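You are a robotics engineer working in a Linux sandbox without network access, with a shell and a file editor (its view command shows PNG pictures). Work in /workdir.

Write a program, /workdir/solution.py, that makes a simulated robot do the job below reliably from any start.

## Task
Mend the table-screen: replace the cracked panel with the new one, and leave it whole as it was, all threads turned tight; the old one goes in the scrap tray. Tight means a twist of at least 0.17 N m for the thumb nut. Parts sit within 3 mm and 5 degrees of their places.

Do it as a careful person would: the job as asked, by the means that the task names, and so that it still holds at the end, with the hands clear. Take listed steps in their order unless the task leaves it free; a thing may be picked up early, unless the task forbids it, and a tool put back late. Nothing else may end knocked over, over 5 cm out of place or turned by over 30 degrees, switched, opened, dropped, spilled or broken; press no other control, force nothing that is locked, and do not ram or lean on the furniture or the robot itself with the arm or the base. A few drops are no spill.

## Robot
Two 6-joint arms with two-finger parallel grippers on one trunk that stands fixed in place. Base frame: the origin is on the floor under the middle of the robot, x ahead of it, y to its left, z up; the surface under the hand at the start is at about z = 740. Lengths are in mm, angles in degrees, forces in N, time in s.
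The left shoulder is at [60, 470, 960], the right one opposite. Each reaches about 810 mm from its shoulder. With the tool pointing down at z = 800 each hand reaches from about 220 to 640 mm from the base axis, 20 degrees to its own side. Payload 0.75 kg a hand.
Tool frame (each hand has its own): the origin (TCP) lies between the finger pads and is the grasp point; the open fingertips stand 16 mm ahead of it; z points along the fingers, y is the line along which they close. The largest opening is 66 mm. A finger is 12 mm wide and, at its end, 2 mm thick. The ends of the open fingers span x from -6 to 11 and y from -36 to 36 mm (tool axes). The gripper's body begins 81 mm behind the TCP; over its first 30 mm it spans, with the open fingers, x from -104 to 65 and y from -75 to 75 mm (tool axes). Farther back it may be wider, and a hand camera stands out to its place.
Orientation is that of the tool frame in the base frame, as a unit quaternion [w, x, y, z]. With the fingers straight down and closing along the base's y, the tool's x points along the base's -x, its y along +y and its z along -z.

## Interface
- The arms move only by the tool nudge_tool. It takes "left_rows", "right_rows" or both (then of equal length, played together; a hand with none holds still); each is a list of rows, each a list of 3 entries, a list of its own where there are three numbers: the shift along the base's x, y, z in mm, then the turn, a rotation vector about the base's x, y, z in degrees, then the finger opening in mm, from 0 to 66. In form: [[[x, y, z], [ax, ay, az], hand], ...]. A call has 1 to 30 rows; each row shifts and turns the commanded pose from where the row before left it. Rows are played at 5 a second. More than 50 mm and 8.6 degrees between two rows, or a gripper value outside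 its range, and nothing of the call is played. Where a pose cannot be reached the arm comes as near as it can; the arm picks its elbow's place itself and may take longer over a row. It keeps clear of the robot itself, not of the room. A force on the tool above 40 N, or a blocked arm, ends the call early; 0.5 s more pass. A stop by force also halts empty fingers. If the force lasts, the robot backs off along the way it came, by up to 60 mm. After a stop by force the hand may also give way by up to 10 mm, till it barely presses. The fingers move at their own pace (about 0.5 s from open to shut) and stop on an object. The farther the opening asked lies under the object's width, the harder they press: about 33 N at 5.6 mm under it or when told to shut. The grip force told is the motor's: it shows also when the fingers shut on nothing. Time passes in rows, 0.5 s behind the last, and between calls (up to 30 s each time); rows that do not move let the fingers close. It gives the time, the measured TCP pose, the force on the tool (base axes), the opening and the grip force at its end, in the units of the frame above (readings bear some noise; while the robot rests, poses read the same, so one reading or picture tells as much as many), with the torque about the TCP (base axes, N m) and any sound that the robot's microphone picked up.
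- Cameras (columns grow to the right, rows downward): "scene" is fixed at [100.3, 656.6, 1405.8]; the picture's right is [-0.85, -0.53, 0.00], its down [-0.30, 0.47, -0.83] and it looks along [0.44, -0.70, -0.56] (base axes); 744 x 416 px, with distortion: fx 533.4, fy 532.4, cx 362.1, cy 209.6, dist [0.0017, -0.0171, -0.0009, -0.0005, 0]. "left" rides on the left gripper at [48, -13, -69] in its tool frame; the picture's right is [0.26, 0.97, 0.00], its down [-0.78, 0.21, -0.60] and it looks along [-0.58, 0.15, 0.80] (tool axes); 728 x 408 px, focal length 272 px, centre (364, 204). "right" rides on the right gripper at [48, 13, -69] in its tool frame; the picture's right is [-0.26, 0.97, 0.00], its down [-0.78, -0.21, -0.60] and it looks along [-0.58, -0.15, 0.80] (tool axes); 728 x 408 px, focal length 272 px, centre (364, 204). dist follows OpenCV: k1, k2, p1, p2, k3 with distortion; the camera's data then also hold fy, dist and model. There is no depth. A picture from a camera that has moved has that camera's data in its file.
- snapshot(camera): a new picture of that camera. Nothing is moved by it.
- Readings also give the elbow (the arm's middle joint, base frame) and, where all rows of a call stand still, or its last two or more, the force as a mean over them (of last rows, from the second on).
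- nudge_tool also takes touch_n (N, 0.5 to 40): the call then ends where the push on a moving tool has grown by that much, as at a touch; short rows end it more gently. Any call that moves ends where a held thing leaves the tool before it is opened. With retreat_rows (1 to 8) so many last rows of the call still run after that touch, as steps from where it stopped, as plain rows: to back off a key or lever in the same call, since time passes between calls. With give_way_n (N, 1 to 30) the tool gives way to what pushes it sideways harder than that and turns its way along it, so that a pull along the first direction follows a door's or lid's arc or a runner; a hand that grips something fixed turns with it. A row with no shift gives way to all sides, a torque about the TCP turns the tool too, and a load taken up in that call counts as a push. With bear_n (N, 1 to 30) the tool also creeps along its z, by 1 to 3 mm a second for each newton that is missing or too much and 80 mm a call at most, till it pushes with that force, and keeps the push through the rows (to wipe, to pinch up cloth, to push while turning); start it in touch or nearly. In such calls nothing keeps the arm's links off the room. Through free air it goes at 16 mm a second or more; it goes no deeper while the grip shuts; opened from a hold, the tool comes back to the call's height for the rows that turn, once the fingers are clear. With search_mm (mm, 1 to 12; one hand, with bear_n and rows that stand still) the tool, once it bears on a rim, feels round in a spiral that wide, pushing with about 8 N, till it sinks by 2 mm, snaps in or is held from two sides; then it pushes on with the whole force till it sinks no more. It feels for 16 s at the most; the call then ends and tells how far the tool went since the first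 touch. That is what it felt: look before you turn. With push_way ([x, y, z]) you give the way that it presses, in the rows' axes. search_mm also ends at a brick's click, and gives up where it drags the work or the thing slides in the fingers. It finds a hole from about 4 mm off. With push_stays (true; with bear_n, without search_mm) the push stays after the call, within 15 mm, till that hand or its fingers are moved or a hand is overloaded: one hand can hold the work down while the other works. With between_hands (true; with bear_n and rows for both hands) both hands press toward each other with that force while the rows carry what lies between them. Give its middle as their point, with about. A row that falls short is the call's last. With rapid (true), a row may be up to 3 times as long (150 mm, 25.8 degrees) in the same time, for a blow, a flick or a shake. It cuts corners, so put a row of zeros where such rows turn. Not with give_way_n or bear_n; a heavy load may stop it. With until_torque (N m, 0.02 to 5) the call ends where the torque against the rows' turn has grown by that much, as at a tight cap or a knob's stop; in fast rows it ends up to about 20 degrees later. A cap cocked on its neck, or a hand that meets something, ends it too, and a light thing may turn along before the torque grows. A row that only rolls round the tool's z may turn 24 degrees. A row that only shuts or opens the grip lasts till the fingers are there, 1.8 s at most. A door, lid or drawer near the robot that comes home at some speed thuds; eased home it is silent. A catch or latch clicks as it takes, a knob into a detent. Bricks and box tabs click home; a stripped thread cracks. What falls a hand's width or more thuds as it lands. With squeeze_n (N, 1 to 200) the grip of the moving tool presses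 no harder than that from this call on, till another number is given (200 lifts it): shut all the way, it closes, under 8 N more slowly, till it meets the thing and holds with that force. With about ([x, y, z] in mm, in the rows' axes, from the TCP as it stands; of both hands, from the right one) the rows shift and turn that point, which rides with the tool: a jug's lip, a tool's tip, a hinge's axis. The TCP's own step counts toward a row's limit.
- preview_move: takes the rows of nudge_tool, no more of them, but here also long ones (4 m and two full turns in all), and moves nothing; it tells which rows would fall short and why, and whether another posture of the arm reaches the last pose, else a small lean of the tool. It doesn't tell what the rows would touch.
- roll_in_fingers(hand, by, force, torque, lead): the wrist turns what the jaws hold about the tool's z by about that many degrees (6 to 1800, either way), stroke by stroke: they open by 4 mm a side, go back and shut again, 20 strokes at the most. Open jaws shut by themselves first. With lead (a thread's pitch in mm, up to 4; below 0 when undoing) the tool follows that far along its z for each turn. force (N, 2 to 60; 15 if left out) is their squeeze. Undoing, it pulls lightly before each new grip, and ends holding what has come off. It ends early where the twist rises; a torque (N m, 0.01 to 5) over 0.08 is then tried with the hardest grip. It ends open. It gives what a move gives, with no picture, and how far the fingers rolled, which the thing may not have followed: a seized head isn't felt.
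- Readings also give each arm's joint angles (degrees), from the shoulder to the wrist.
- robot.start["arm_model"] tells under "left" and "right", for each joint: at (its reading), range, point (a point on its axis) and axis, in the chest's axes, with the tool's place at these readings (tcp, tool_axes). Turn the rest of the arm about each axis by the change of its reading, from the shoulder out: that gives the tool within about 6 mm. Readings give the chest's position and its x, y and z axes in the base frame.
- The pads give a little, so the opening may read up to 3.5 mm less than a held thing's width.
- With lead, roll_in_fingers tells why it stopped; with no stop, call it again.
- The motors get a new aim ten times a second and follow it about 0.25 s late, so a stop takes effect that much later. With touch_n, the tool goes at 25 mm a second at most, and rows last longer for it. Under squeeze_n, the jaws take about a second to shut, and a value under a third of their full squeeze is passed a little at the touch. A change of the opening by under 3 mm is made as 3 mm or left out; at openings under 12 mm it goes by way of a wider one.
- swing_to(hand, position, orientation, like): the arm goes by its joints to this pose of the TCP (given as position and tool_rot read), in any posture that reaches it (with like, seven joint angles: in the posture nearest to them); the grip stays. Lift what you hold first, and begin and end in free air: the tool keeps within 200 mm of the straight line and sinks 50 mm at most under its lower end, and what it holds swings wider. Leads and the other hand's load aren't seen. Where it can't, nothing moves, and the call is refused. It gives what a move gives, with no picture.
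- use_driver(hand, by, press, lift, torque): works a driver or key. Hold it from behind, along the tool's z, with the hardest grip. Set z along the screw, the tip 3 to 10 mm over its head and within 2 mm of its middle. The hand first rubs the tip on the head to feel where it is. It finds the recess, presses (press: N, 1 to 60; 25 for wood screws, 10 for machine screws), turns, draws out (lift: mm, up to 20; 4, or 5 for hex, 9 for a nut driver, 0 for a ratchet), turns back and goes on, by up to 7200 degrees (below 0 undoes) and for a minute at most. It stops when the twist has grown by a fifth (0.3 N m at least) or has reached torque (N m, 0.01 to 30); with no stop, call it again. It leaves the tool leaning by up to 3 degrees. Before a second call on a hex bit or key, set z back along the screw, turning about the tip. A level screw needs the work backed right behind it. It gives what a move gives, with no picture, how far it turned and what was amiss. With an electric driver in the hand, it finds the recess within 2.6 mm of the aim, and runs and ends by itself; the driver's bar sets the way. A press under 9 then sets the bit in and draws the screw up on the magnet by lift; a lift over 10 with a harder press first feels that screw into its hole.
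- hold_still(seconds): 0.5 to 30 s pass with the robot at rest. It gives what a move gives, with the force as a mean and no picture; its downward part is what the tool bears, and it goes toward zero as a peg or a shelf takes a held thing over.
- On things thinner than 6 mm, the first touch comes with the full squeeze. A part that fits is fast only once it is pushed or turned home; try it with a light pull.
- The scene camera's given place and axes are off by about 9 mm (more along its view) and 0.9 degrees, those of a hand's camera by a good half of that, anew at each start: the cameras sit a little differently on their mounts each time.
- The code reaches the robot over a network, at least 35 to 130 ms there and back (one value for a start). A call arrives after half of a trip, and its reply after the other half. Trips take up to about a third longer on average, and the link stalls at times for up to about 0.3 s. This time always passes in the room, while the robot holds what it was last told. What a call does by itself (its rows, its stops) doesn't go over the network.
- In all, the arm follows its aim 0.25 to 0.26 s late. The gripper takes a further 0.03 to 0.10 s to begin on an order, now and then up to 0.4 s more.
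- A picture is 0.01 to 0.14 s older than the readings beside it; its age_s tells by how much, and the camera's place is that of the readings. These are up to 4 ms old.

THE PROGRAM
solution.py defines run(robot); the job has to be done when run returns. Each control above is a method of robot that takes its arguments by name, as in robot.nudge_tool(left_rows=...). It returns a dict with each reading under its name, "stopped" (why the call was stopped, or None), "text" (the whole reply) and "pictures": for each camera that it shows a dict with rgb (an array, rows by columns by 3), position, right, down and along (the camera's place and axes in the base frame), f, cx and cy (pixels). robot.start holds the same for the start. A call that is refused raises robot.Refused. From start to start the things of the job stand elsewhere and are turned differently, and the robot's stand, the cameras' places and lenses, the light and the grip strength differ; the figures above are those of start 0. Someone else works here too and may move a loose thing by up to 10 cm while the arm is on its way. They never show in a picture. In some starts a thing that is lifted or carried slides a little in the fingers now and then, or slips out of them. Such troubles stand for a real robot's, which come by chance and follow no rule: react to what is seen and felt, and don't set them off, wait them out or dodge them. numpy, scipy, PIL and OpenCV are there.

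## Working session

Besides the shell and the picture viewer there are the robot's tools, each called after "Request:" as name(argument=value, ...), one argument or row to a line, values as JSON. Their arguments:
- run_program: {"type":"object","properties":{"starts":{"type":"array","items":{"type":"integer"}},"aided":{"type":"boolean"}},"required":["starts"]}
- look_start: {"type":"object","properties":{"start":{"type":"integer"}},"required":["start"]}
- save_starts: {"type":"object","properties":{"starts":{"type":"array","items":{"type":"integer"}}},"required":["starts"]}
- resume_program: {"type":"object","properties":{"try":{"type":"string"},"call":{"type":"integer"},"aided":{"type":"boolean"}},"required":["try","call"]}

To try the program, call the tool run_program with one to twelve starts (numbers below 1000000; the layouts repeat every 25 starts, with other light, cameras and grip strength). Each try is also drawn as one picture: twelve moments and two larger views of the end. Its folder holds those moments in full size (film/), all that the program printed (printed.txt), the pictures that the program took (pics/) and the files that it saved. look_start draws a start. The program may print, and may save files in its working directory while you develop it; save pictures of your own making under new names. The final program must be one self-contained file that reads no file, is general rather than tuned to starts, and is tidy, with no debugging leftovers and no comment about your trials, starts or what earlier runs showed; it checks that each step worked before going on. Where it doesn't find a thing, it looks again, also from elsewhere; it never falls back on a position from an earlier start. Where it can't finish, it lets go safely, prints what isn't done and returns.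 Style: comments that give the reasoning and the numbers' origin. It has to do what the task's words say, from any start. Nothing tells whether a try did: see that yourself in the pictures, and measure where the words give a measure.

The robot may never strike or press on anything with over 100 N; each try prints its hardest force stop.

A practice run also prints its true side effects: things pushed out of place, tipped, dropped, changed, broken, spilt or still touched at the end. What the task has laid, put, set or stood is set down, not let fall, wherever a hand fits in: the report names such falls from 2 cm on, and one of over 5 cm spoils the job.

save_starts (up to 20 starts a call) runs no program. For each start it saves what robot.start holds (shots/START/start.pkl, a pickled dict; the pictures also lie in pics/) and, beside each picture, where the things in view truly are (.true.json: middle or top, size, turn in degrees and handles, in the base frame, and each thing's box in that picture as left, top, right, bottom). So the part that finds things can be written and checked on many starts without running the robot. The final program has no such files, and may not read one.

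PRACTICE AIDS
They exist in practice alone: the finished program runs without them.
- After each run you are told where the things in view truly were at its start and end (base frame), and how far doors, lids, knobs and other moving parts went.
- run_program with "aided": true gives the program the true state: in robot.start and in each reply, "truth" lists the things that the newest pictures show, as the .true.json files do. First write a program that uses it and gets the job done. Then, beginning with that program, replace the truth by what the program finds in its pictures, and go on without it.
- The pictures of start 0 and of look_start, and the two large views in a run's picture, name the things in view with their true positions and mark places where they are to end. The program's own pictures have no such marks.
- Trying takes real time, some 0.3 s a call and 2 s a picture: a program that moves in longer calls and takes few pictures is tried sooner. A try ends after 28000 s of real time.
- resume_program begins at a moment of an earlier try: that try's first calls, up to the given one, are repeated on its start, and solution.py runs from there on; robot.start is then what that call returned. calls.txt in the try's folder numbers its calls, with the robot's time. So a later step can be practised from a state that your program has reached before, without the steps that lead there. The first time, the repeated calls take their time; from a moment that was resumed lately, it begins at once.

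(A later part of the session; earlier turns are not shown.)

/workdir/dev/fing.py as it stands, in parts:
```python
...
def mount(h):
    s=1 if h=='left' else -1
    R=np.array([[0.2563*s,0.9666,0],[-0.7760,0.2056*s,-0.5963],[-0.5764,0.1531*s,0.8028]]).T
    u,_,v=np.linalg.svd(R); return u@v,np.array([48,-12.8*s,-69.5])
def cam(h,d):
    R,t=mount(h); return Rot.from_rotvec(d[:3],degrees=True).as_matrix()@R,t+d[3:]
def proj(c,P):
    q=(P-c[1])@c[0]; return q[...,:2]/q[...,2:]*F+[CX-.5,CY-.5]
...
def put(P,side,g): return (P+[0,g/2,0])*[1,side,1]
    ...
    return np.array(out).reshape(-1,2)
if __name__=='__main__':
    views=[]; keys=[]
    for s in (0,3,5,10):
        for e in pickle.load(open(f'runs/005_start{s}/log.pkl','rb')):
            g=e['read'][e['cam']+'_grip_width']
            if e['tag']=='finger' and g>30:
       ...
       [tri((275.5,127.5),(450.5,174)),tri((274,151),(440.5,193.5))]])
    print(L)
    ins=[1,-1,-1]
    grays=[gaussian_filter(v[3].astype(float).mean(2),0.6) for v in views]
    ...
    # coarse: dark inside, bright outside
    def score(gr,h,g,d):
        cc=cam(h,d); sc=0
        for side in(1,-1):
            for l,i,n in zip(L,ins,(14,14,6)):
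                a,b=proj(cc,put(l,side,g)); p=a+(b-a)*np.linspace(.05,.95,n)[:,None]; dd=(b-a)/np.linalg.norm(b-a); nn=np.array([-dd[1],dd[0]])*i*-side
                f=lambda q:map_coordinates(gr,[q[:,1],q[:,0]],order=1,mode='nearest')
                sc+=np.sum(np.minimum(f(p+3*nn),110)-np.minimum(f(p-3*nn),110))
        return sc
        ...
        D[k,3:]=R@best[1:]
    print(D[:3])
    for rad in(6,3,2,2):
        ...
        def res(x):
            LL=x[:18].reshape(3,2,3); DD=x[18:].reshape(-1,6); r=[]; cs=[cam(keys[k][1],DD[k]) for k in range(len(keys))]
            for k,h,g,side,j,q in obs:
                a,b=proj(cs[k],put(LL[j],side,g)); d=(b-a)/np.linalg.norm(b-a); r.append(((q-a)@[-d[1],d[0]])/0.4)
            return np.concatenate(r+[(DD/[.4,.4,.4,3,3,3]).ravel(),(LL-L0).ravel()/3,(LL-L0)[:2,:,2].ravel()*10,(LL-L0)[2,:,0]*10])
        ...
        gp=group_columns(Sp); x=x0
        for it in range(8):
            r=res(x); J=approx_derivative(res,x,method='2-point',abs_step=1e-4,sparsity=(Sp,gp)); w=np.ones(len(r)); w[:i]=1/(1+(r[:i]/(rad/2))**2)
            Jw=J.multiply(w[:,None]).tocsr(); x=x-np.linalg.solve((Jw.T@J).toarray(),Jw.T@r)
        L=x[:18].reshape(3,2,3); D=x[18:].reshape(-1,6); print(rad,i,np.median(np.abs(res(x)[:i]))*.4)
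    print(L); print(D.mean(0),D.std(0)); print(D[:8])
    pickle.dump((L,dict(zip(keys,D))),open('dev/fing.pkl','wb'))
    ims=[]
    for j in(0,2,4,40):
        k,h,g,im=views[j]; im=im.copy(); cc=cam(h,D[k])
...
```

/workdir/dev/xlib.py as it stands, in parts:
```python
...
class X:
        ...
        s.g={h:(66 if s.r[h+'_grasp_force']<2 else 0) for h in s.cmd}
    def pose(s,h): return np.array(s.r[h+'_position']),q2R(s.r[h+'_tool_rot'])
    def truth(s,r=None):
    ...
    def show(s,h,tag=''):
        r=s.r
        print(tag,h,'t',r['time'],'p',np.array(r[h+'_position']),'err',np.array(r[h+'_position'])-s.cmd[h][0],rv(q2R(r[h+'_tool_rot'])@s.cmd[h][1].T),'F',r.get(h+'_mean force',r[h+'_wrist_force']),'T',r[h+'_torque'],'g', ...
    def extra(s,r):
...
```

View /workdir/dev/g.png

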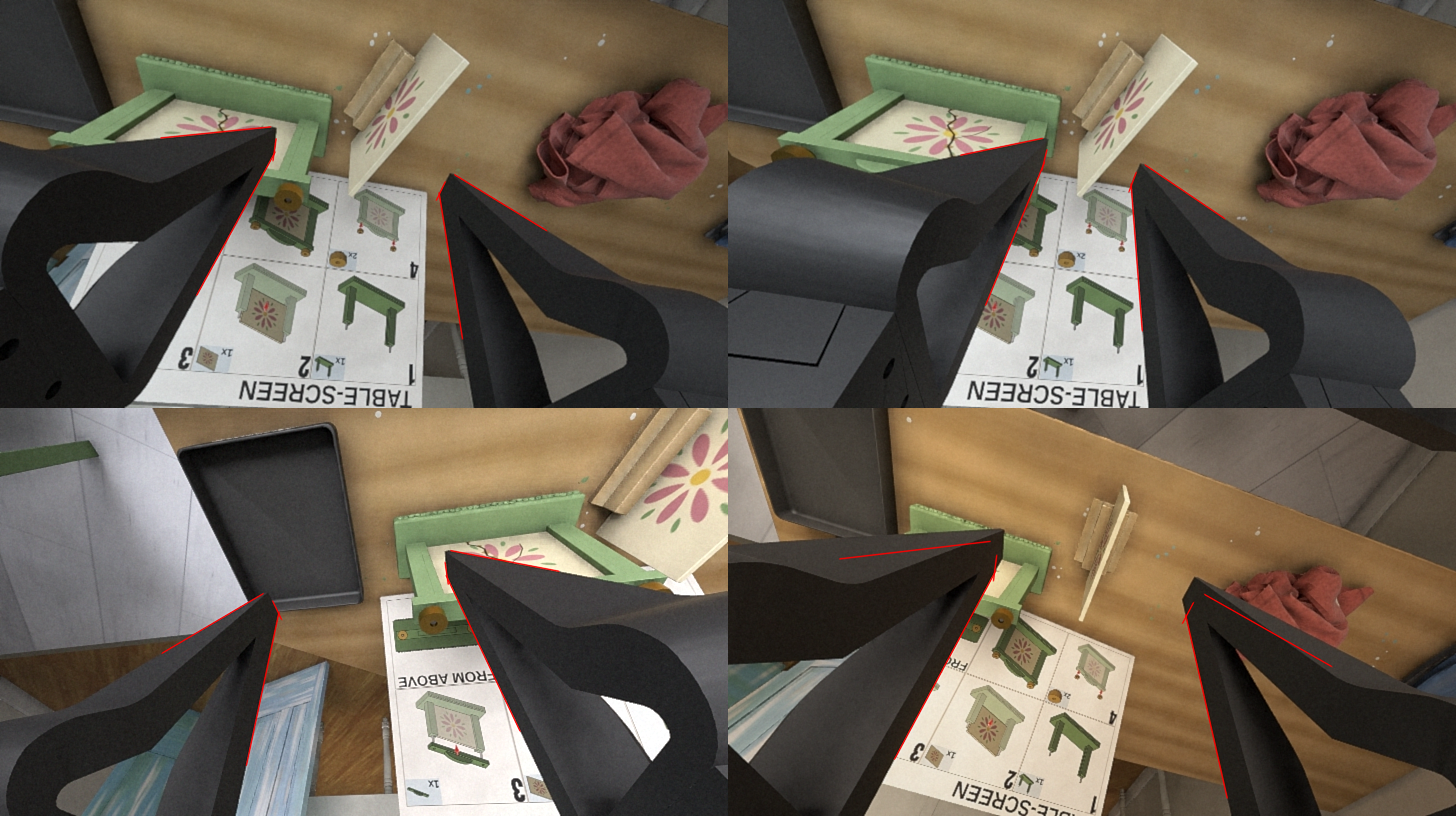

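```bash
cd /workdir; python3 - <<'E'
s=open('dev/fing.py').read()
s=s.replace("    print(L)\n    ins","    L=np.array([[[8.08,2.02,15],[15.24+1.02,16.75+2.1,-25]],[[-1.27,-.15,15],[-19.59-3.66,4.9+1.0,-45]],[[7.5,0,15],[-1,0,15]]])\n    ins")
# vectorised coarse search
old=s[s.index("    def score(gr"):s.index("    print(D[:3])")]
new='''    G=np.stack(np.meshgrid(np.arange(-10,10.1,1),np.arange(-10,10.1,1),np.arange(-15,15.1,2)),-1).reshape(-1,3)
    for k in range(len(keys)):
        j=[i for i,v in enumerate(views) if v[0]==k][-1]; h=views[j][1]; R,t=mount(h); gr=np.minimum(gaussian_filter(grays[j],1),110); sc=0
        for side in(1,-1):
            for l,i,n in zip(L,ins,(14,14,6)):
                ab=proj((R,t),put(l,side,views[j][2])[None]-(G@R.T)[:,None]); a,b=ab[:,:1],ab[:,1:]
                p=a+(b-a)*np.linspace(.05,.8,n)[:,None]; dd=(b-a)/np.linalg.norm(b-a,axis=2,keepdims=True); nn=dd[...,::-1]*[-1,1]*i*-side
                f=lambda q:map_coordinates(gr,[q[...,1],q[...,0]],order=1,mode='nearest')
                sc=sc+(f(p+3*nn)-f(p-3*nn)).sum(1)
        D[k,3:]=R@G[sc.argmax()]
'''
s=s.replace(old,new).replace("range(8):\n            r=res","range(3):\n            r=res").replace("for j in(0,2,4,40)","for j in(10,41,55,40)")
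s=s.replace("print(L); print(D.mean","r=res(x);i=0;E={}\n    for k,h,g,side,j,q in obs: E.setdefault(k,[]).extend(r[i:i+len(q)]); i+=len(q)\n    print([(len(v),round(np.median(np.abs(v))*.4,2)) for v in E.values()][:58:3])\n    print(np.array([D[k,3:]@mount(keys[k][1])[0] for k in range(len(keys))]).std(0));print(L); print(D.mean")
open('dev/fing.py','w').write(s)
E
time OMP_NUM_THREADS=1 python3 dev/fing.py | sed 's/np.float64//g'
```

```text
[[ 0.    0.    0.    3.    1.27 -6.81]
 [ 0.    0.    0.    4.32  3.21 -0.02]
 [ 0.    0.    0.   -3.81  5.15  0.02]]
6 10425 0.10240383964626397
3 10386 0.09313510951496369
2 10357 0.09155430853738968
2 10359 0.09140548712526812
[(665, (0.09)), (616, (0.1)), (581, (0.11)), (136, (0.08)), (126, (0.07)), (117, (0.08)), (131, (0.08)), (134, (0.1)), (135, (0.09)), (119, (0.09)), (109, (0.08)), (128, (0.08)), (122, (0.07)), (132, (0.09)), (121, (0.1)), (123, (0.11)), (126, (0.06))]
[3.28 2.85 5.56]
[[[  8.56   2.21  15.  ]
  [ 16.71  19.36 -25.  ]]

 [[ -1.15  -0.14  15.  ]
  [-23.32   6.07 -45.  ]]

 [[  7.5   -0.04  15.34]
  [ -1.    -0.21  14.96]]]
[0.11 0.   0.01 0.   0.37 0.  ] [0.33 0.32 0.29 3.91 3.47 4.73]
[[ 0.82 -0.54 -0.56  3.63  1.12 -6.23]
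 [ 0.27  0.25 -0.3   4.67  3.73 -1.88]
 [-0.11 -0.42  0.13 -2.59  4.77 -0.51]
 [ 0.57  0.05 -0.14  5.82  3.95 -3.64]
 [-0.02  0.1   0.4   1.58  3.54 -2.47]
 [ 0.18  0.09  0.22 -1.69  1.07  7.88]
 [-0.16 -0.08 -0.58 -9.07  7.12  3.28]
 [ 0.05 -0.19  0.29 -1.16 -4.59  1.87]]
real	0m53.184s
user	0m39.988s
sys	0m1.589s
```

View /workdir/dev/g.png

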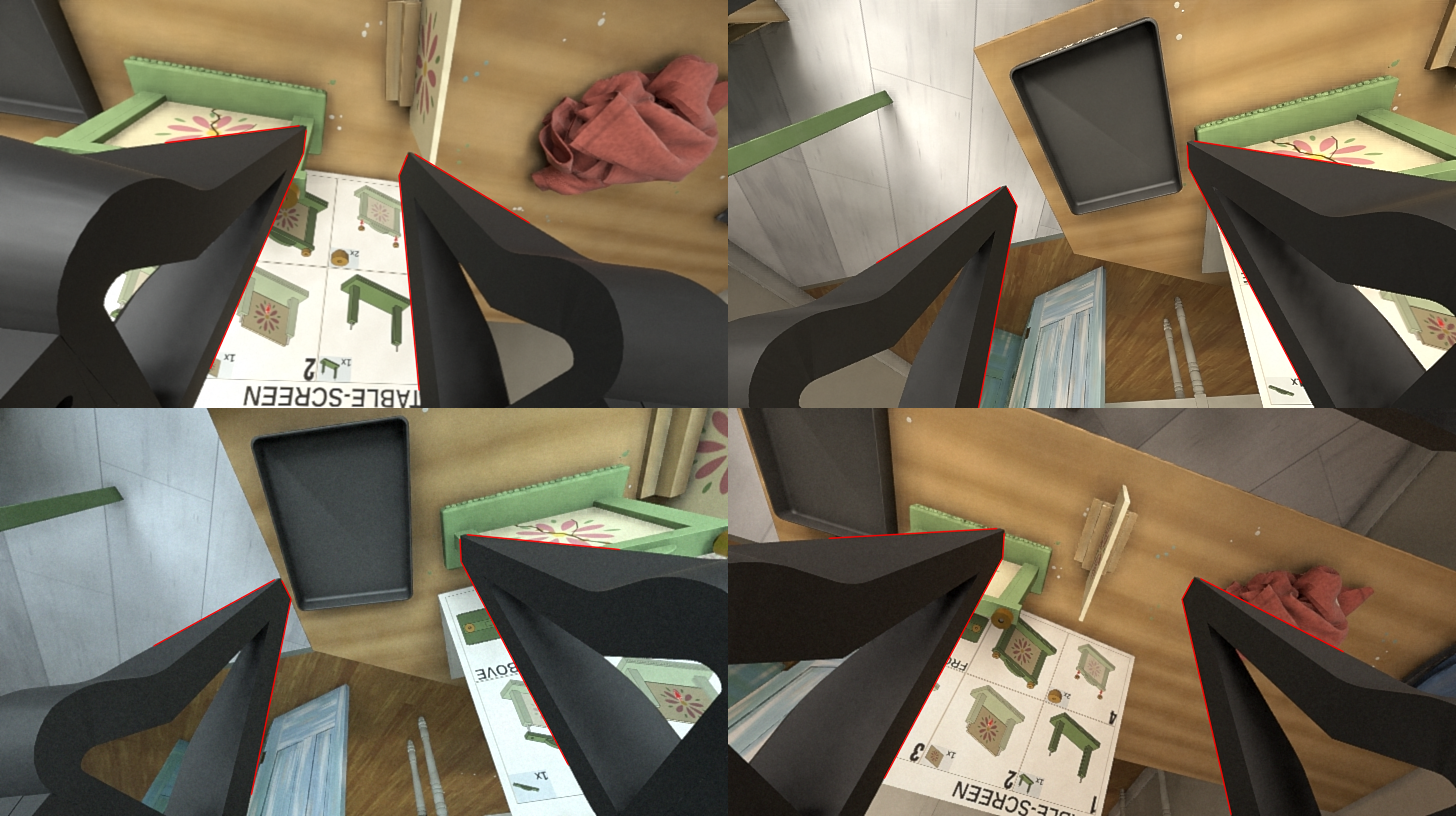

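```bash
cd /workdir; cat > dev/v0.py <<'E'
import numpy as np, cv2
from scipy.spatial.transform import Rotation as Rot
from scipy.ndimage import map_coordinates, gaussian_filter
np.set_printoptions(precision=2,suppress=True,linewidth=200)
def rv(R): return Rot.from_matrix(R).as_rotvec(degrees=True)
def vr(v): return Rot.from_rotvec(v,degrees=True).as_matrix()
def q2R(q): return Rot.from_quat([q[1],q[2],q[3],q[0]]).as_matrix()
def T(R=None,t=(0,0,0)):
    M=np.eye(4); M[:3,3]=t
    if R is not None: M[:3,:3]=R
    return M
inv=np.linalg.inv
def app(M,P): return P@M[:3,:3].T+M[:3,3]
F=272.3; C0=np.array([363.5,203.5])
def pix(q): return q[...,:2]/q[...,2:]*F+C0
class Part:
    def __init__(s,poly,lo,hi,axis,paint,use=1.0):
        poly=np.asarray(poly,float); n=len(poly)
        if np.sum(poly[:,0]*np.roll(poly[:,1],-1)-poly[:,1]*np.roll(poly[:,0],-1))<0: poly=poly[::-1]
        d=np.roll(poly,-1,0)-poly; nn=np.c_[d[:,1],-d[:,0]]/np.linalg.norm(d,axis=1)[:,None]
        roll=lambda A:np.roll(A,axis+1,1)
        s.V=roll(np.r_[np.c_[poly,np.full(n,lo)],np.c_[poly,np.full(n,hi)]])
        s.N=roll(np.r_[np.c_[nn,np.zeros(n)],[[0,0,-1],[0,0,1]]]); s.D=np.r_[(nn*poly).sum(1),-lo,hi]
        i=np.arange(n); j=(i+1)%n
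        s.E=np.r_[np.c_[i,j,i,np.full(n,n)],np.c_[i+n,j+n,i,np.full(n,n+1)],np.c_[j,j+n,i,j]]
        s.paint=paint; s.use=use
def box(x,y,z,paint,use=1.): return Part([(x[0],y[0]),(x[1],y[0]),(x[1],y[1]),(x[0],y[1])],z[0],z[1],2,paint,use)
def cyl(c,r,z,paint,n=24,use=1.):
    a=np.arange(n)*2*np.pi/n; return Part(np.c_[c[0]+r*np.cos(a),c[1]+r*np.sin(a)],z[0],z[1],2,paint,use)
def cast(items,dirs):
    """items: (part, cam<-obj). first hit depth & index for rays dirs (z=1)"""
    best=np.full(len(dirs),np.inf); idx=np.full(len(dirs),-1)
    for k,(p,M) in enumerate(items):
        N=p.N@M[:3,:3].T; D=p.D+N@M[:3,3]; den=dirs@N.T
        den=np.where(np.abs(den)<1e-9,1e-9,den); t=D/den
        tin=np.where(den<0,t,0).max(1); tout=np.where(den>0,t,np.inf).min(1)
        hit=(tin<tout)&(tin<best)&(tin>0); best[hit]=tin[hit]; idx[hit]=k
    return best,idx
def rays(u): return np.c_[(u-C0)/F,np.ones(len(u))]
def samples(items,mask,step=7,gap=3.):
    out=[]
    for k,(p,M) in enumerate(items):
        if not p.use: continue
        V=app(M,p.V); N=p.N@M[:3,:3].T; front=(p.D+N@M[:3,3])<0; cen=V.mean(0)
        for e,(a,b,f1,f2) in enumerate(p.E):
            if front[f1]==front[f2] or min(V[a,2],V[b,2])<15: continue
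            ua,ub=pix(V[a]),pix(V[b]); L=np.linalg.norm(ub-ua)
            if L<0.8: continue
            n=int(min(60,max(1,round(L/step)))); s=(np.arange(n)+.5)/n; t=s*V[a,2]/(s*V[a,2]+(1-s)*V[b,2])
            pl=np.cross(V[a],V[b]); nn=pl[:2]/np.linalg.norm(pl[:2])*(-np.sign(pl@cen))
            out.append(np.c_[np.full(n,k),np.full(n,e),t,p.V[a]+(p.V[b]-p.V[a])*t[:,None],V[a]+(V[b]-V[a])*t[:,None],np.tile(nn,(n,1)),np.full(n,p.use*min(1,L/n/step*1.5))])
    A=np.concatenate(out); u=pix(A[:,6:9]); ok=(u[:,0]>4)&(u[:,0]<723)&(u[:,1]>4)&(u[:,1]<403); A,u=A[ok],u[ok]
    ok=mask[np.int32(u[:,1]+.5),np.int32(u[:,0]+.5)]==0; A,u=A[ok],u[ok]
    paint=np.array([p.paint for p,_ in items]+[0]); n=A[:,9:11]; own=paint[A[:,0].astype(int)]
    d0,i0=cast(items,rays(u-.3*n)); _,i1=cast(items,rays(u-gap*n)); _,o0=cast(items,rays(u+.5*n)); _,o1=cast(items,rays(u+gap*n))
    ok=(i0==A[:,0])&(paint[i1]==own)&(paint[o0]!=own)&(paint[o1]==paint[o0])
    dd,_=cast(items,rays(u+.5*n)); ok&=dd>A[:,8]-2.5
    A=A[ok]; return dict(k=A[:,0].astype(int),e=A[:,1].astype(int),t=A[:,2],P=A[:,3:6],Q=A[:,6:9],n=A[:,9:11],w=A[:,11],own=own[ok],out=paint[o0][ok])
def at(img,u): return map_coordinates(img,[u[...,1],u[...,0]],order=1,mode='nearest')
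FL=np.array([[[8.56,2.21,15],[16.71,19.36,-25]],[[-1.15,-.14,15],[-23.32,6.07,-45]],[[7.5,-.04,15.34],[-1,-.21,14.96]]])
def fmask(Mtc,g,grow=4):
    m=np.zeros((408,728),np.uint8); Mi=inv(Mtc)
    hulls=[np.array([[8.6,2.2,15.3],[8.6,0,15.3],[-1.2,-.2,15.3],[-1.2,2.2,15.3],[-27,7,-55],[17.5,21,-29],[17.5,4.5,-29],[-27,33,-55]]),
           np.array([[17.5,21,-29],[17.5,4.5,-29],[-27,7,-55],[24,6,-42],[24,27,-42],[24,6,-58],[24,45,-52],[-27,45,-62],[-27,7,-75],[10,7,-70]])]
    for side in(1,-1):
        for H in hulls:
            q=app(Mi,(H+[0,g/2,0])*[1,side,1]); q[:,2]=np.maximum(q[:,2],6)
            cv2.fillConvexPoly(m,cv2.convexHull(np.int32(pix(q))),1)
    return cv2.dilate(m,cv2.getStructuringElement(cv2.MORPH_ELLIPSE,(2*grow+1,)*2))
GREEN,CREAM,BRASS,STEEL=1,2,3,4
def greenness(rgb):
    f=cv2.GaussianBlur(rgb.astype(np.float32),(0,0),.8)+6
    a=np.log(f[...,1]/f[...,0]); b=np.log(f[...,1]/f[...,2])
    return np.clip((np.minimum(a,b)-.04)/.1,0,1)
def edges(rgbf,P,S,rad):
    u=pix(S['Q']); s=np.arange(-rad-3,rad+3.01,.5); U=u[:,None]+s[None,:,None]*S['n'][:,None]; tan=S['n'][:,::-1]*[-1,1]
    pr=sum(np.stack([at(rgbf[...,c],U+o*tan[:,None]) for c in range(3)],-1) for o in(-1,0,1))/3
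    p=at(P,U); step=(p[:,:-10]+p[:,2:-8]-p[:,8:-2]-p[:,10:])/2*np.where(S['own']==GREEN,1,-1)[:,None]
    g=np.linalg.norm(pr[:,2:]-pr[:,:-2],axis=2)[:,4:-4]; sc=np.clip(step,0,1)**2*np.sqrt(g); ss=s[5:-5]
    k=(sc*np.exp(-.25*(ss/rad)**2)).argmax(1); i=np.arange(len(u)); conf=step[i,k]
    # sub-pixel: half-way crossing of the colour step
    win=pr[i[:,None],k[:,None]+np.arange(11)]; c0,c1=win[:,:2].mean(1),win[:,-2:].mean(1); d=c1-c0
    z=((win-c0[:,None])*d[:,None]).sum(2)/((d*d).sum(1)[:,None]+1e-6)
    gz=np.diff(z,axis=1); gz=np.maximum(gz-.35*gz.max(1,keepdims=True),0)+1e-9
    off=ss[k]+(gz*(np.arange(10)-4.5)*.5).sum(1)/gz.sum(1)
    ok=(conf>.35)&(np.linalg.norm(d,axis=1)>12)
    return u+off[:,None]*S['n'],ok
E
cat > dev/stand.py <<'E'
import sys,pickle; sys.path.insert(0,'dev')
from v0 import *
import fing
L,MD=pickle.load(open('dev/fing.pkl','rb'))
dims=dict(bx=40,by=110,bz=20,ch=2,px=12,py0=74,py1=96,gr=3.5,pz=140,rx=12,ry=104,rz=152,cx=5,cy=52,cz=17,nr=12.3,n0=159,n1=167,cr=8,pt=3,ny=88)
def model(d):
    g=GREEN; P=[Part([(-d['bx'],0),(d['bx'],0),(d['bx'],d['bz']-d['ch']),(d['bx']-d['ch'],d['bz']),(-d['bx']+d['ch'],d['bz']),(-d['bx'],d['bz']-d['ch'])] [::1],-1,1,0,g)]
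    bx,bz,ch=d['bx'],d['bz'],d['ch']
    P=[box((-bx,bx),(-d['by'],d['by']),(ch,bz-ch),g,.5),box((-bx+ch,bx-ch),(-d['by']+ch,d['by']-ch),(0,bz),g,0),box((-bx-2,bx+2),(-105,105),(7,13),5,0)]
    for s in(1,-1):
        so=lambda a,b:tuple(sorted((s*a,s*b)))
        P+=[box((-d['px'],d['px']),so(81.5,d['py1']),(bz,d['pz']),g),box((-d['px'],-d['gr']),so(d['py0'],81.5),(bz,d['pz']),g),box((d['gr'],d['px']),so(d['py0'],81.5),(bz,d['pz']),g)]
        P+=[cyl((0,s*d['ny']),d['nr'],(d['n0'],d['n1']),BRASS),cyl((0,s*d['ny']),d['cr'],(d['rz'],d['n0']),BRASS)]
    P+=[box((-d['rx'],d['rx']),(-d['ry'],d['ry']),(d['pz'],d['rz']),g),box((-d['pt'],d['pt']),(-80.5,80.5),(bz,138),CREAM)]
    a=np.linspace(0,np.pi,17); P+=[Part(np.c_[d['cy']*np.cos(a),d['rz']+d['cz']*np.sin(a)],-d['cx'],d['cx'],0,g,.3)]
    return P
def green_samples(items,mask,**k):
    S=samples(items,mask,**k); ok=((S['own']==GREEN)|(S['out']==GREEN))&(S['out']!=5); return {a:b[ok] for a,b in S.items()}
def coarse(P,S,mask):
    Pm=gaussian_filter(P,2); best=None; sg=np.where(S['own']==GREEN,1,-1); c=np.zeros(3); Q=S['Q'][::2]; n=S['n'][::2]; sg=sg[::2]
    for span,st in((9,1.),(1,.33)):
        a=np.arange(-span,span+.01,st); G=c+np.stack(np.meshgrid(a,a,a[::2]*.7),-1).reshape(-1,3); u=pix(np.einsum('gij,nj->gni',vr(G),Q))
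        sc=((at(Pm,u-3.5*n)-at(Pm,u+3.5*n))*sg).sum(1); c=G[sc.argmax()]
    return c,sc.max()/len(Q)
def refine(parts,M,rgbf,P,mask,rads=(10,6,4,2.5,2)):
    for rad in rads:
        S=green_samples([(p,M) for p in parts],mask); u,ok=edges(rgbf,P,S,rad); n=S['n'][ok]; u=u[ok]
        for it in range(4):
            Q=app(M,S['P'][ok]); r=((pix(Q)-u)*n).sum(1); gq=F/Q[:,2:]*np.c_[n,-(n*Q[:,:2]).sum(1)/Q[:,2]]; c=Q.mean(0)
            J=np.c_[np.cross(Q-c,gq)*np.pi/180,gq]; w=S['w'][ok]/(1+(r/(rad/4))**2)
            x=-np.linalg.solve(J.T@(J*w[:,None])+np.diag([1,1,1,.1,.1,.1])*.3,J.T@(w*r)); M=T(None,c+x[3:])@T(vr(x[:3]))@T(None,-c)@M
    return M,{a:b[ok] for a,b in S.items()},u,r,ok.mean()
def draw(im,parts,M,mask,S=None,u=None,z=1):
    im=cv2.resize(im,None,fx=z,fy=z,interpolation=cv2.INTER_CUBIC); cs,_=cv2.findContours(mask,cv2.RETR_LIST,cv2.CHAIN_APPROX_SIMPLE); cv2.drawContours(im,[c*z for c in cs],-1,(0,0,255),1)
    A=samples([(p,M) for p in parts],mask,step=4,gap=1)
    for q in pix(A['Q']): cv2.circle(im,tuple(np.int32(((q+.5)*z-.5)*16)),10,(255,0,0),-1,cv2.LINE_AA,4)
    return im
if __name__=='__main__':
    views=[]
    for s in(0,3,5,10):
        for e in pickle.load(open(f'runs/005_start{s}/log.pkl','rb')):
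            if e['tag']!='stand': continue
            h=e['cam']; Mtc=T(*fing.cam(h,MD[s,h])); r=e['read']; W=T(q2R(r[h+'_tool_rot']),r[h+'_position'])
            St=T(None,[440,{0:45,3:-55,5:45,10:-5}[s],740]); rgb=e['pic']['rgb']
            views.append(dict(s=s,h=h,Mtc=Mtc,W=W,St=St,M=inv(W@Mtc)@St,rgb=rgb,mask=fmask(Mtc,r[h+'_grip_width']),q=r[h+'_joint angles'],F=r[h+'_wrist_force'],pic={k:v for k,v in e['pic'].items() if k!='rgb'}))
    parts=model(dims)
    for v in views:
        P=greenness(v['rgb']); S=green_samples([(p,v['M']) for p in parts],v['mask']*0); c,sc=coarse(P,S,v['mask']); v['M']=T(vr(c))@v['M']
        v['M'],v['S'],v['u'],r,v['frac']=refine(parts,v['M'],v['rgb'].astype(np.float32),P,v['mask']); v['res']=np.median(np.abs(r))
    print(np.percentile([v['frac'] for v in views],[0,5,25,50,100]),np.percentile([v['res'] for v in views],[0,25,50,90,100]))
    pickle.dump(views,open('dev/views.pkl','wb'))
    ims=[draw(v['rgb'],parts,v['M'],v['mask']) for v in views[3::30]]
    cv2.imwrite('dev/g.png',np.vstack([np.hstack(ims[i:i+2]) for i in(0,2,4)])[...,::-1])
E
time OMP_NUM_THREADS=1 python3 dev/stand.py
```

```text
[0.32 0.43 0.89 0.93 1.  ] [0.1  0.2  0.26 0.36 0.61]
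real	3m7.621s
user	2m38.670s
sys	0m2.631s
```

View /workdir/dev/g.png

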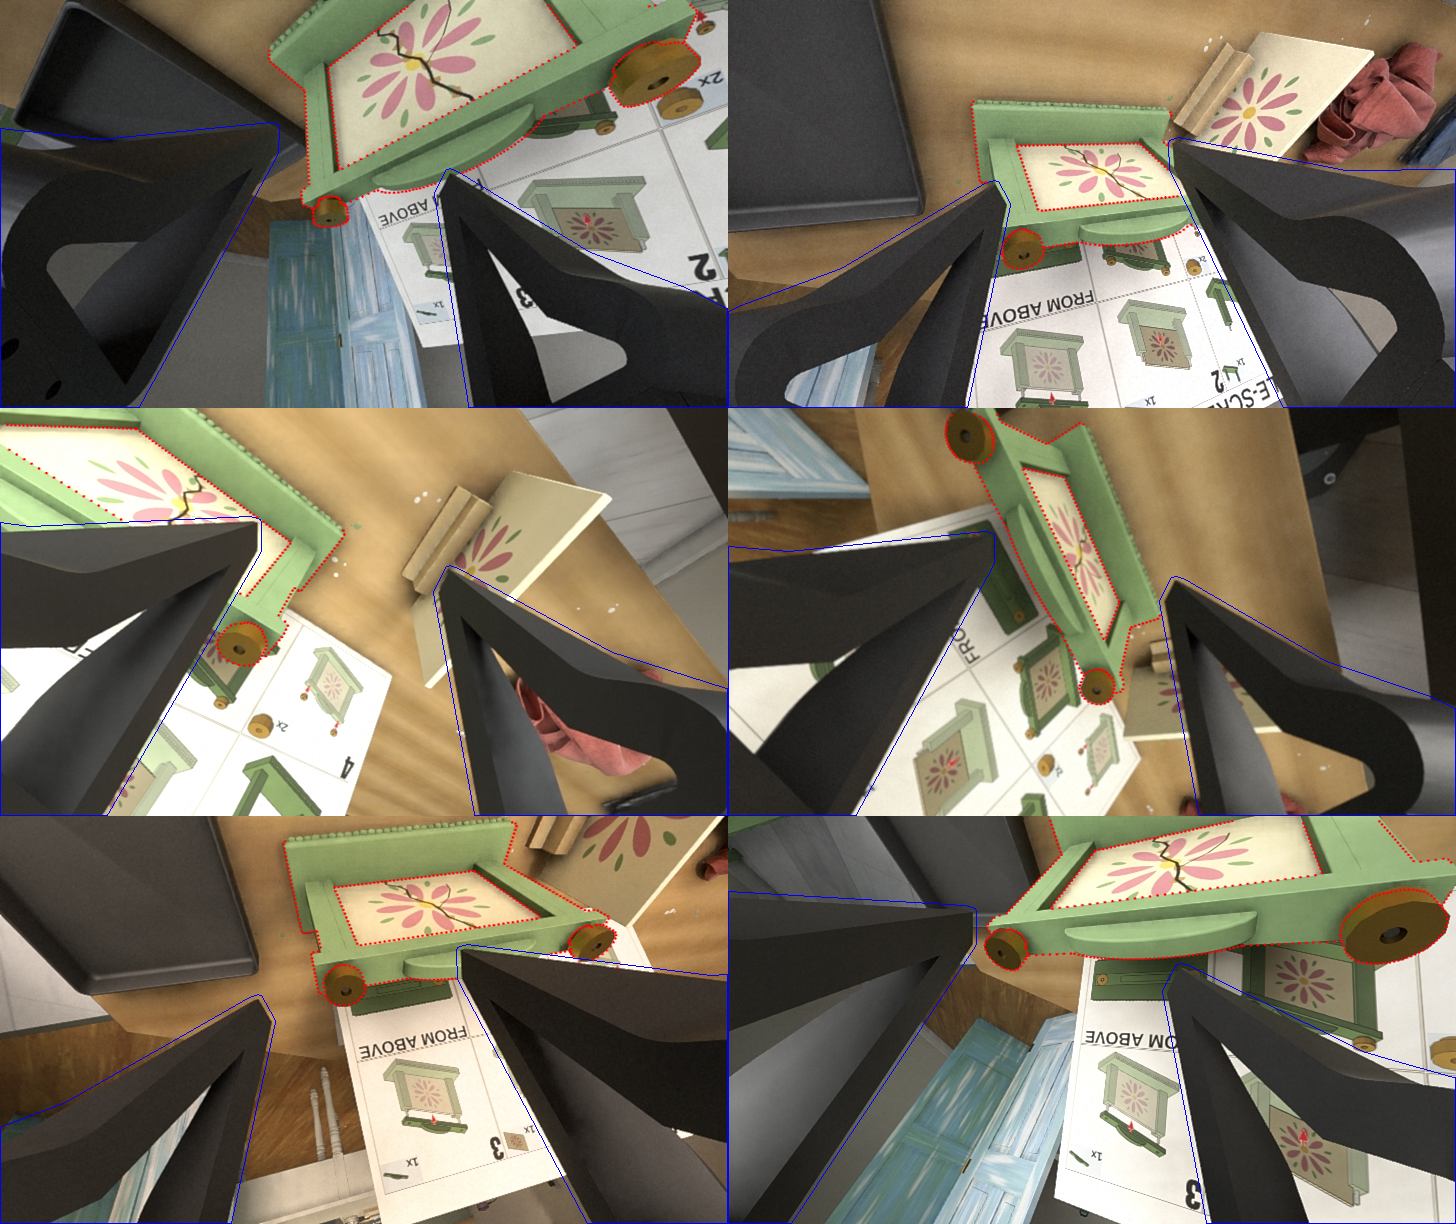

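```bash
cd /workdir; cat > dev/ba.py <<'E'
import sys,pickle; sys.path.insert(0,'dev')
from stand import *
import v0
views=pickle.load(open('dev/views.pkl','rb'))
print([(v['s'],v['h'][0],round(v['frac'],2)) for v in views if v['frac']<.6])
V=[v for v in views if v['frac']>.7 and len(v['u'])>80]
free=[k for k in dims if k not in('ny','gr','pt')]
d=dict(dims); f=272.3
def pts(parts,S):
    A=np.zeros((len(S['k']),3))
    for k in np.unique(S['k']):
        m=S['k']==k; p=parts[k]; E=p.E[S['e'][m]]; A[m]=p.V[E[:,0]]+(p.V[E[:,1]]-p.V[E[:,0]])*S['t'][m,None]
    return A
for outer in range(3):
  for it in range(4):
    parts=model(d); dp=[model({**d,k:d[k]+.01}) for k in free]; n=len(free)+1
    H=np.zeros((n,n)); b=np.zeros(n); keep=[]; rs=[]
    for v in V:
        S=v['S']; P=pts(parts,S); M=v['M']; Q=app(M,P); nn=S['n']; r=((pix(Q)-v['u'])*nn).sum(1); gq=F/Q[:,2:]*np.c_[nn,-(nn*Q[:,:2]).sum(1)/Q[:,2]]; c=Q.mean(0)
        J=np.c_[np.cross(Q-c,gq)*np.pi/180,gq]; w=S['w']/(1+(r/.5)**2)
        K=np.c_[np.array([(((pts(q,S)-P)@M[:3,:3].T)*gq).sum(1)/.01 for q in dp]).T,((Q[:,:2]/Q[:,2:])*nn).sum(1)]
        A=inv(J.T@(J*w[:,None])); B=J.T@(K*w[:,None]); g=J.T@(w*r)
        H+=K.T@(K*w[:,None])-B.T@A@B; b+=K.T@(w*r)-B.T@A@g; keep.append((A,B,g,c)); rs.append(np.abs(r))
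    pr=np.r_[np.full(n-1,.05),1e6]; x=-np.linalg.solve(H+np.diag(pr),b); df=-np.linalg.solve(H+np.diag(np.r_[pr[:-1],.05]),b)[-1]
    for k,dx in zip(free,x): d[k]+=dx
    for v,(A,B,g,c) in zip(V,keep):
        y=-A@(g+B@x); v['M']=T(None,c+y[3:])@T(vr(y[:3]))@T(None,-c)@v['M']
  print(np.median(np.concatenate(rs)),'df',df,{k:round(float(v),2) for k,v in d.items()})
  parts=model(d)
  for v in V: v['M'],v['S'],v['u'],r,v['frac']=refine(parts,v['M'],v['rgb'].astype(np.float32),greenness(v['rgb']),v['mask'],rads=(2.5,))
pickle.dump(V,open('dev/views2.pkl','wb'))
E
time OMP_NUM_THREADS=1 python3 dev/ba.py
```

```text
[(5, 'r', np.float64(0.35)), (5, 'r', np.float64(0.41)), (5, 'r', np.float64(0.4)), (5, 'r', np.float64(0.38)), (5, 'r', np.float64(0.47)), (5, 'r', np.float64(0.4)), (5, 'r', np.float64(0.39)), (5, 'r', np.float64(0.51)), (5, 'r', np.float64(0.32)), (5, 'r', np.float64(0.42)), (5, 'r', np.float64(0.5)), (5, 'r', np.float64(0.43)), (5, 'r', np.float64(0.59)), (5, 'r', np.float64(0.41)), (5, 'r', np.float64(0.45)), (5, 'r', np.float64(0.53)), (5, 'r', np.float64(0.46)), (5, 'r', np.float64(0.45)), (5, 'r', np.float64(0.48))]
0.13935860667620736 df 0.4316741376213771 {'bx': 40.1, 'by': 108.68, 'bz': 18.04, 'ch': 2.96, 'px': 10.65, 'py0': 73.33, 'py1': 97.58, 'gr': 3.5, 'pz': 136.61, 'rx': 11.69, 'ry': 103.71, 'rz': 148.44, 'cx': 5.19, 'cy': 48.52, 'cz': 16.6, 'nr': 12.0, 'n0': 153.01, 'n1': 164.53, 'cr': 8.26, 'pt': 3.0, 'ny': 88.0}
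0.1253047412599836 df 0.34748344594113356 {'bx': 40.18, 'by': 108.78, 'bz': 13.65, 'ch': 3.19, 'px': 10.61, 'py0': 73.34, 'py1': 97.69, 'gr': 3.5, 'pz': 132.26, 'rx': 11.75, 'ry': 103.77, 'rz': 143.95, 'cx': 5.19, 'cy': 48.03, 'cz': 16.79, 'nr': 12.09, 'n0': 148.6, 'n1': 159.51, 'cr': 7.88, 'pt': 3.0, 'ny': 88.0}
0.12513851999658282 df 0.3815291430393447 {'bx': 40.19, 'by': 108.84, 'bz': 12.22, 'ch': 3.26, 'px': 10.61, 'py0': 73.34, 'py1': 97.7, 'gr': 3.5, 'pz': 130.83, 'rx': 11.76, 'ry': 103.77, 'rz': 142.5, 'cx': 5.2, 'cy': 48.03, 'cz': 16.8, 'nr': 12.09, 'n0': 147.15, 'n1': 158.0, 'cr': 7.81, 'pt': 3.0, 'ny': 88.0}
real	1m32.049s
user	1m16.734s
sys	0m5.187s
```

```bash
cd /workdir; cat > dev/col.py <<'E'
import sys,pickle,json,glob; sys.path.insert(0,'dev')
from stand import *
dims.update(px=10.8,py0=73.2,py1=97.8,n0=156.3,cy=48)
parts=model(dims)
def ch(px): m=np.median(px,0)+6; return f"{np.log(m[1]/m[0]):5.2f},{np.log(m[1]/m[2]):5.2f},{m[1]:3.0f}"
out=[]
for s in range(25):
    d=pickle.load(open(f'shots/{s}/start.pkl','rb'))
    T_={t['name']:t for f in glob.glob(f'shots/{s}/pics/*.true.json') for t in json.load(open(f))['things']}
    for h in('left','right'):
        Mtc=T(*fing.cam(h,MD[s,h])); W=T(q2R(d[h+'_tool_rot']),d[h+'_position']); St=T(None,T_['table screen stand']['centre'][:2]+[740]); rgb=d['pictures'][h]['rgb']
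        M=inv(W@Mtc)@St; mask=fmask(Mtc,66); f=cv2.GaussianBlur(rgb.astype(np.float32),(0,0),.8)+6
        fin=cv2.erode(mask,np.ones((25,25),np.uint8))>0; fin&=f.mean(2)<80; m=np.median(f[fin],0)
        a=np.log(f[...,1]/f[...,0])-np.log(m[1]/m[0]); b=np.log(f[...,1]/f[...,2])-np.log(m[1]/m[2]); P=np.clip((np.minimum(a,b)-.06)/.1,0,1)
        S=green_samples([(p,M) for p in parts],mask); c,sc=coarse(P,S,mask); M=T(vr(c))@M
        M,S,u,r,fr=refine(parts,M,rgb.astype(np.float32),P,mask)
        U=np.stack(np.meshgrid(np.arange(0,728,2),np.arange(0,408,2)),-1).reshape(-1,2); U=U[mask[U[:,1],U[:,0]]==0]
        _,i=cast([(p,M) for p in parts],rays(U)); pt=np.array([p.paint for p in parts]+[0])[i]; px=rgb[U[:,1],U[:,0]].astype(float)
        tb=pix(app(M,np.array([[x,y,0.] for x in range(-110,-60,5) for y in range(-80,40,10)]))); tb=np.int32(tb[(tb>0).all(1)&(tb<[727,407]).all(1)])
        cr=px[pt==2]; cr=cr[cr[:,1]>np.median(cr[:,1])] if len(cr)>5 else cr
        if s%2 or h=='left': continue
        print(s,h[0],f'{fr:.2f} fin',ch(rgb[fin].astype(float)),' green',ch(px[pt==1]),' cream',ch(cr) if len(cr) else '',' brass',ch(px[pt==3]) if (pt==3).any() else '',' wood',ch(rgb[tb[:,1],tb[:,0]].astype(float)) if len(tb) else '')
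    
E
sed -i 's/if s%2 or h==.left.: continue/if (s+(h=="left"))%2 and fr>.75: continue/' dev/col.py
time OMP_NUM_THREADS=1 python3 dev/col.py 2>&1 | grep -v Warn
cat > dev/arm.py <<'E'
import sys,pickle; sys.path.insert(0,'dev')
from v0 import *
V=pickle.load(open('dev/views2.pkl','rb'))
for key in sorted({(v['s'],v['h']) for v in V}):
    E=[]
    for v in V:
        if (v['s'],v['h'])!=key: continue
        Wt=v['St']@T(None,[0,0,8.6])@inv(v['M'])@inv(v['Mtc']); v['Wt']=Wt
        E.append(np.r_[Wt[:3,3]-v['W'][:3,3],rv(Wt[:3,:3]@v['W'][:3,:3].T)])
    E=np.array(E); print(key,len(E),E.mean(0),E.std(0))
E
python3 dev/arm.py
```

```text
0 r 0.99 fin  0.00, 0.00, 44  green  0.16, 0.33,152  cream -0.05, 0.15,231  brass -0.24, 0.72, 78  wood -0.19, 0.36,141
1 l 0.94 fin -0.05, 0.08, 39  green  0.13, 0.41,147  cream -0.03, 0.18,220  brass -0.25, 0.82, 77  wood -0.21, 0.42,145
2 r 0.98 fin -0.07, 0.08, 41  green  0.11, 0.40,159  cream -0.08, 0.23,204  brass -0.28, 0.84, 86  wood -0.22, 0.39,154
3 l 0.97 fin -0.05, 0.07, 42  green  0.17, 0.40,157  cream -0.05, 0.21,238  brass -0.24, 0.78, 81  wood -0.18, 0.41,162
4 r 1.00 fin -0.06, 0.12, 46  green  0.12, 0.46,165  cream -0.06, 0.25,246  brass   wood -0.22, 0.45,167
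5 l 0.92 fin -0.05, 0.12, 36  green  0.17, 0.40,130  cream -0.06, 0.22,196  brass -0.21, 0.77, 71  wood -0.20, 0.41,118
6 r 0.99 fin -0.11, 0.17, 45  green  0.08, 0.50,151  cream -0.10, 0.25,237  brass -0.32, 0.90, 91  wood 
7 l 1.00 fin -0.05, 0.10, 41  green  0.12, 0.39,155  cream -0.08, 0.21,209  brass -0.26, 0.80, 87  wood -0.21, 0.39,151
8 r 1.00 fin -0.02, 0.05, 44  green  0.15, 0.38,149  cream -0.04, 0.18,228  brass -0.21, 0.84, 88  wood -0.19, 0.38,149
9 l 0.94 fin  0.00, 0.00, 41  green  0.20, 0.33,157  cream -0.02, 0.14,248  brass -0.22, 0.67, 72  wood -0.18, 0.35,144
10 r 0.99 fin -0.04, 0.07, 46  green  0.15, 0.39,160  cream -0.05, 0.16,248  brass   wood -0.20, 0.39,156
11 l 0.90 fin  0.02, 0.09, 47  green  0.18, 0.41,171  cream -0.03, 0.21,249  brass -0.21, 0.81, 94  wood -0.18, 0.44,150
12 r 0.88 fin  0.00, 0.07, 44  green  0.18, 0.37,160  cream -0.04, 0.20,219  brass -0.21, 0.80, 91  wood -0.17, 0.36,162
13 l 0.88 fin -0.05, 0.06, 37  green  0.16, 0.38,173  cream -0.00, 0.16,251  brass -0.22, 0.69, 79  wood -0.18, 0.39,168
14 r 1.00 fin -0.10, 0.14, 46  green  0.06, 0.47,175  cream -0.10, 0.28,236  brass -0.33, 0.85, 77  wood -0.26, 0.47,180
15 l 0.93 fin -0.11, 0.07, 43  green  0.09, 0.41,158  cream -0.06, 0.17,247  brass -0.32, 0.81, 81  wood -0.25, 0.40,160
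16 r 1.00 fin -0.07, 0.11, 39  green  0.13, 0.42,152  cream -0.05, 0.21,225  brass -0.34, 0.84, 95  wood -0.21, 0.43,145
17 l 0.96 fin -0.09, 0.10, 43  green  0.11, 0.47,135  cream -0.09, 0.28,191  brass -0.30, 0.85, 68  wood -0.23, 0.48,136
18 r 1.00 fin -0.09, 0.13, 42  green  0.11, 0.41,167  cream -0.07, 0.22,232  brass -0.28, 0.84, 74  wood -0.22, 0.39,167
19 l 1.00 fin -0.06, 0.09, 35  green  0.16, 0.38,139  cream -0.07, 0.17,213  brass -0.25, 0.76, 60  wood -0.21, 0.39,140
20 r 1.00 fin -0.15, 0.18, 42  green  0.03, 0.49,158  cream -0.08, 0.25,240  brass -0.36, 0.90, 69  wood -0.30, 0.50,154
21 l 0.88 fin -0.09, 0.10, 42  green  0.09, 0.40,161  cream -0.11, 0.24,209  brass -0.29, 0.78, 87  wood -0.23, 0.41,157
22 r 0.98 fin -0.09, 0.05, 44  green  0.11, 0.38,157  cream -0.04, 0.18,250  brass -0.26, 0.81, 74  wood -0.23, 0.40,145
23 l 0.99 fin -0.04, 0.09, 47  green  0.12, 0.42,167  cream -0.04, 0.20,250  brass -0.26, 0.84, 74  wood -0.21, 0.41,167
24 r 0.95 fin -0.02, 0.04, 51  green  0.14, 0.37,165  cream -0.03, 0.21,229  brass -0.26, 0.76, 92  wood -0.19, 0.38,163
(0, 'left') 22 [ 0.84 -3.53 -1.73  2.37 -3.08 -2.91] [1.72 1.79 2.24 0.2  0.27 0.44]
(0, 'right') 19 [ 1.99 -1.1  -3.14 -1.73 -2.07  5.78] [1.   0.35 1.05 0.65 0.88 0.13]
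(3, 'left') 19 [ 1.38 -1.09 -1.84  2.99 -2.94 -4.51] [1.87 1.71 1.93 0.42 0.66 0.54]
(3, 'right') 22 [-1.19  7.43 -1.97 -0.31 -4.59  2.81] [2.11 1.6  1.66 0.47 0.36 0.6 ]
(5, 'left') 22 [-2.9  -3.8   0.94 -3.06  0.19  3.09] [1.97 1.23 1.8  0.41 0.44 0.62]
(10, 'left') 18 [-0.54  1.66  0.68 -2.07  1.95  0.03] [1.65 1.15 1.29 0.37 0.39 0.47]
(10, 'right') 22 [-0.09 -2.44  0.26  1.64  1.44 -1.08] [1.09 1.13 1.27 0.28 0.3  0.38]
real	1m17.545s
user	1m2.431s
sys	0m3.104s
```

```bash
cd /workdir; cat > dev/arm.py <<'E'
import sys,pickle; sys.path.insert(0,'dev')
from v0 import *
V=pickle.load(open('dev/views2.pkl','rb'))
AM=pickle.load(open('shots/0/start.pkl','rb'))['arm_model']
JJ=[0,1,3,4,5,6]
def fk(h,q):
    m=AM[h]; M=np.eye(4); ax=[]; pt=[]
    for j in JJ:
        a=np.array(m['axis'][j]); a/=np.linalg.norm(a); p=np.array(m['point'][j])+[0,0,960]; ax.append(M[:3,:3]@a); pt.append(app(M,p))
        R=vr(a*(q[j]-m['at'][j])); M=M@T(R,p-R@p)
    u,_,v=np.linalg.svd(np.array(m['tool_axes']).T); M=M@T(u@v,np.array(m['tcp'])+[0,0,960]); ax=np.array(ax); pt=np.array(pt)
    return M,np.r_[np.cross(ax,M[:3,3]-pt).T*np.pi/180,ax.T],ax,pt
def grav(h,q):
    M,J,ax,pt=fk(h,q); ms=[(1,(pt[1]+pt[2])/2,.8),(2,(pt[2]+pt[4])/2,.9),(4,pt[4]+(M[:3,3]-pt[4])*.4,.9)]
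    return np.array([sum(m*9.81e-3*ax[j]@np.cross(c-pt[j],[0,0,-1]) for l,c,m in ms if l>=j or l==4) for j in range(6)])
if __name__=='__main__':
  sc=np.array([1,1,1,3,3,3.])
  for key in sorted({(v['s'],v['h']) for v in V}):
    vs=[v for v in V if (v['s'],v['h'])==key]; h=key[1]; E=[];B={k:[] for k in('joint','toolR','worldR','worldT','toolT','grav','fric')}; fe=[]
    for v in vs:
        Wt=v['St']@T(None,[0,0,8.6])@inv(v['M'])@inv(v['Mtc']); R=v['W'][:3,:3]
        E.append(np.r_[Wt[:3,3]-v['W'][:3,3],rv(Wt[:3,:3]@R.T)]); M,J,_,_=fk(h,v['q']); fe.append(np.r_[M[:3,3]-v['W'][:3,3],rv(M[:3,:3]@R.T)])
        Z=np.zeros((3,3)); B['joint'].append(J); B['toolR'].append(np.r_[Z,R]); B['worldR'].append(np.r_[Z,np.eye(3)]); B['worldT'].append(np.r_[np.eye(3),Z]); B['toolT'].append(np.r_[R,Z]); B['grav'].append(J[:,1:5]*grav(h,v['q'])[1:5])
    E=np.array(E); print(key,'fk-read',np.mean(fe,0),np.std(fe,0))
    for combo in(['joint'],['worldR','worldT'],['joint','toolT'],['joint','toolT','toolR'],['joint','toolT','toolR','grav']):
        A=np.concatenate([np.array(B[c]) for c in combo],2); A2=(A*sc[:,None]).reshape(-1,A.shape[2]); x=np.linalg.solve(A2.T@A2+.02*np.eye(A.shape[2]),A2.T@(E*sc).ravel())
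        r=E-A@x; print('   ',len(combo),combo[-1],r.std(0),x if 'toolR' in combo and len(combo)==3 or len(combo)==1 else '')
E
python3 dev/arm.py | head -26
```

```text
(0, 'left') fk-read [ 0.05 -0.01  0.07  0.   -0.01 -0.01] [0.22 0.24 0.34 0.07 0.05 0.05]
    1 joint [0.41 0.52 0.54 0.16 0.2  0.15] [ 1.57  0.71 -0.84 -3.83  0.06 -0.75]
    2 worldT [1.72 1.79 2.24 0.2  0.27 0.44] 
    2 toolT [0.35 0.55 0.54 0.16 0.2  0.14] 
    3 toolR [0.35 0.54 0.54 0.17 0.2  0.14] [ 1.55  0.72 -0.95 -3.8   0.2  -0.43  0.14  0.02  0.5   0.05 -0.07  0.35]
    4 grav [0.38 0.53 0.37 0.18 0.19 0.14] 
(0, 'right') fk-read [-0.06  0.06 -0.06 -0.01  0.01  0.01] [0.22 0.24 0.3  0.06 0.06 0.05]
    1 joint [0.69 0.56 0.78 0.17 0.21 0.1 ] [ 0.4   0.33 -0.01 -1.84 -0.02 -5.53]
    2 worldT [1.   0.35 1.05 0.65 0.88 0.13] 
    2 toolT [0.61 0.51 0.79 0.17 0.21 0.11] 
    3 toolR [0.64 0.52 0.78 0.1  0.19 0.1 ] [ 0.38  0.32 -0.09 -1.76  0.26 -2.64 -0.53  0.43  0.51 -0.14 -0.24 -2.92]
    4 grav [0.56 0.43 0.63 0.14 0.2  0.09] 
(3, 'left') fk-read [-0.01 -0.03  0.07 -0.01  0.01  0.01] [0.28 0.19 0.29 0.05 0.05 0.05]
    1 joint [0.7  0.72 0.86 0.16 0.17 0.17] [ 1.12  0.99 -1.44 -3.58  1.23 -3.25]
    2 worldT [1.87 1.71 1.93 0.42 0.66 0.54] 
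    2 toolT [0.65 0.57 0.86 0.16 0.17 0.17] 
    3 toolR [0.66 0.58 0.85 0.16 0.16 0.16] [ 1.08  1.1  -1.4  -3.6   1.28 -1.86  0.2  -0.87 -1.25  0.15 -0.02  1.44]
    4 grav [0.57 0.55 0.56 0.17 0.19 0.17] 
(3, 'right') fk-read [-0.04  0.1  -0.    0.01 -0.01 -0.  ] [0.25 0.17 0.31 0.08 0.05 0.06]
    1 joint [0.81 1.08 0.5  0.16 0.34 0.14] [ 1.98 -0.56  1.48 -3.64 -3.52 -0.44]
    2 worldT [2.11 1.6  1.66 0.47 0.36 0.6 ] 
    2 toolT [0.65 0.81 0.55 0.16 0.32 0.14] 
    3 toolR [0.64 0.73 0.44 0.15 0.3  0.1 ] [ 1.77 -0.43  1.03 -3.33 -2.97 -1.    1.05 -0.02  1.28 -0.16 -0.5   0.27]
    4 grav [0.62 0.72 0.38 0.17 0.26 0.09] 
(5, 'left') fk-read [-0.03 -0.11  0.05  0.    0.01 -0.02] [0.26 0.24 0.34 0.07 0.06 0.05]
    1 joint [0.79 1.21 0.92 0.3  0.28 0.2 ] [-0.09 -1.28  1.99  1.85 -3.    2.6 ]
```

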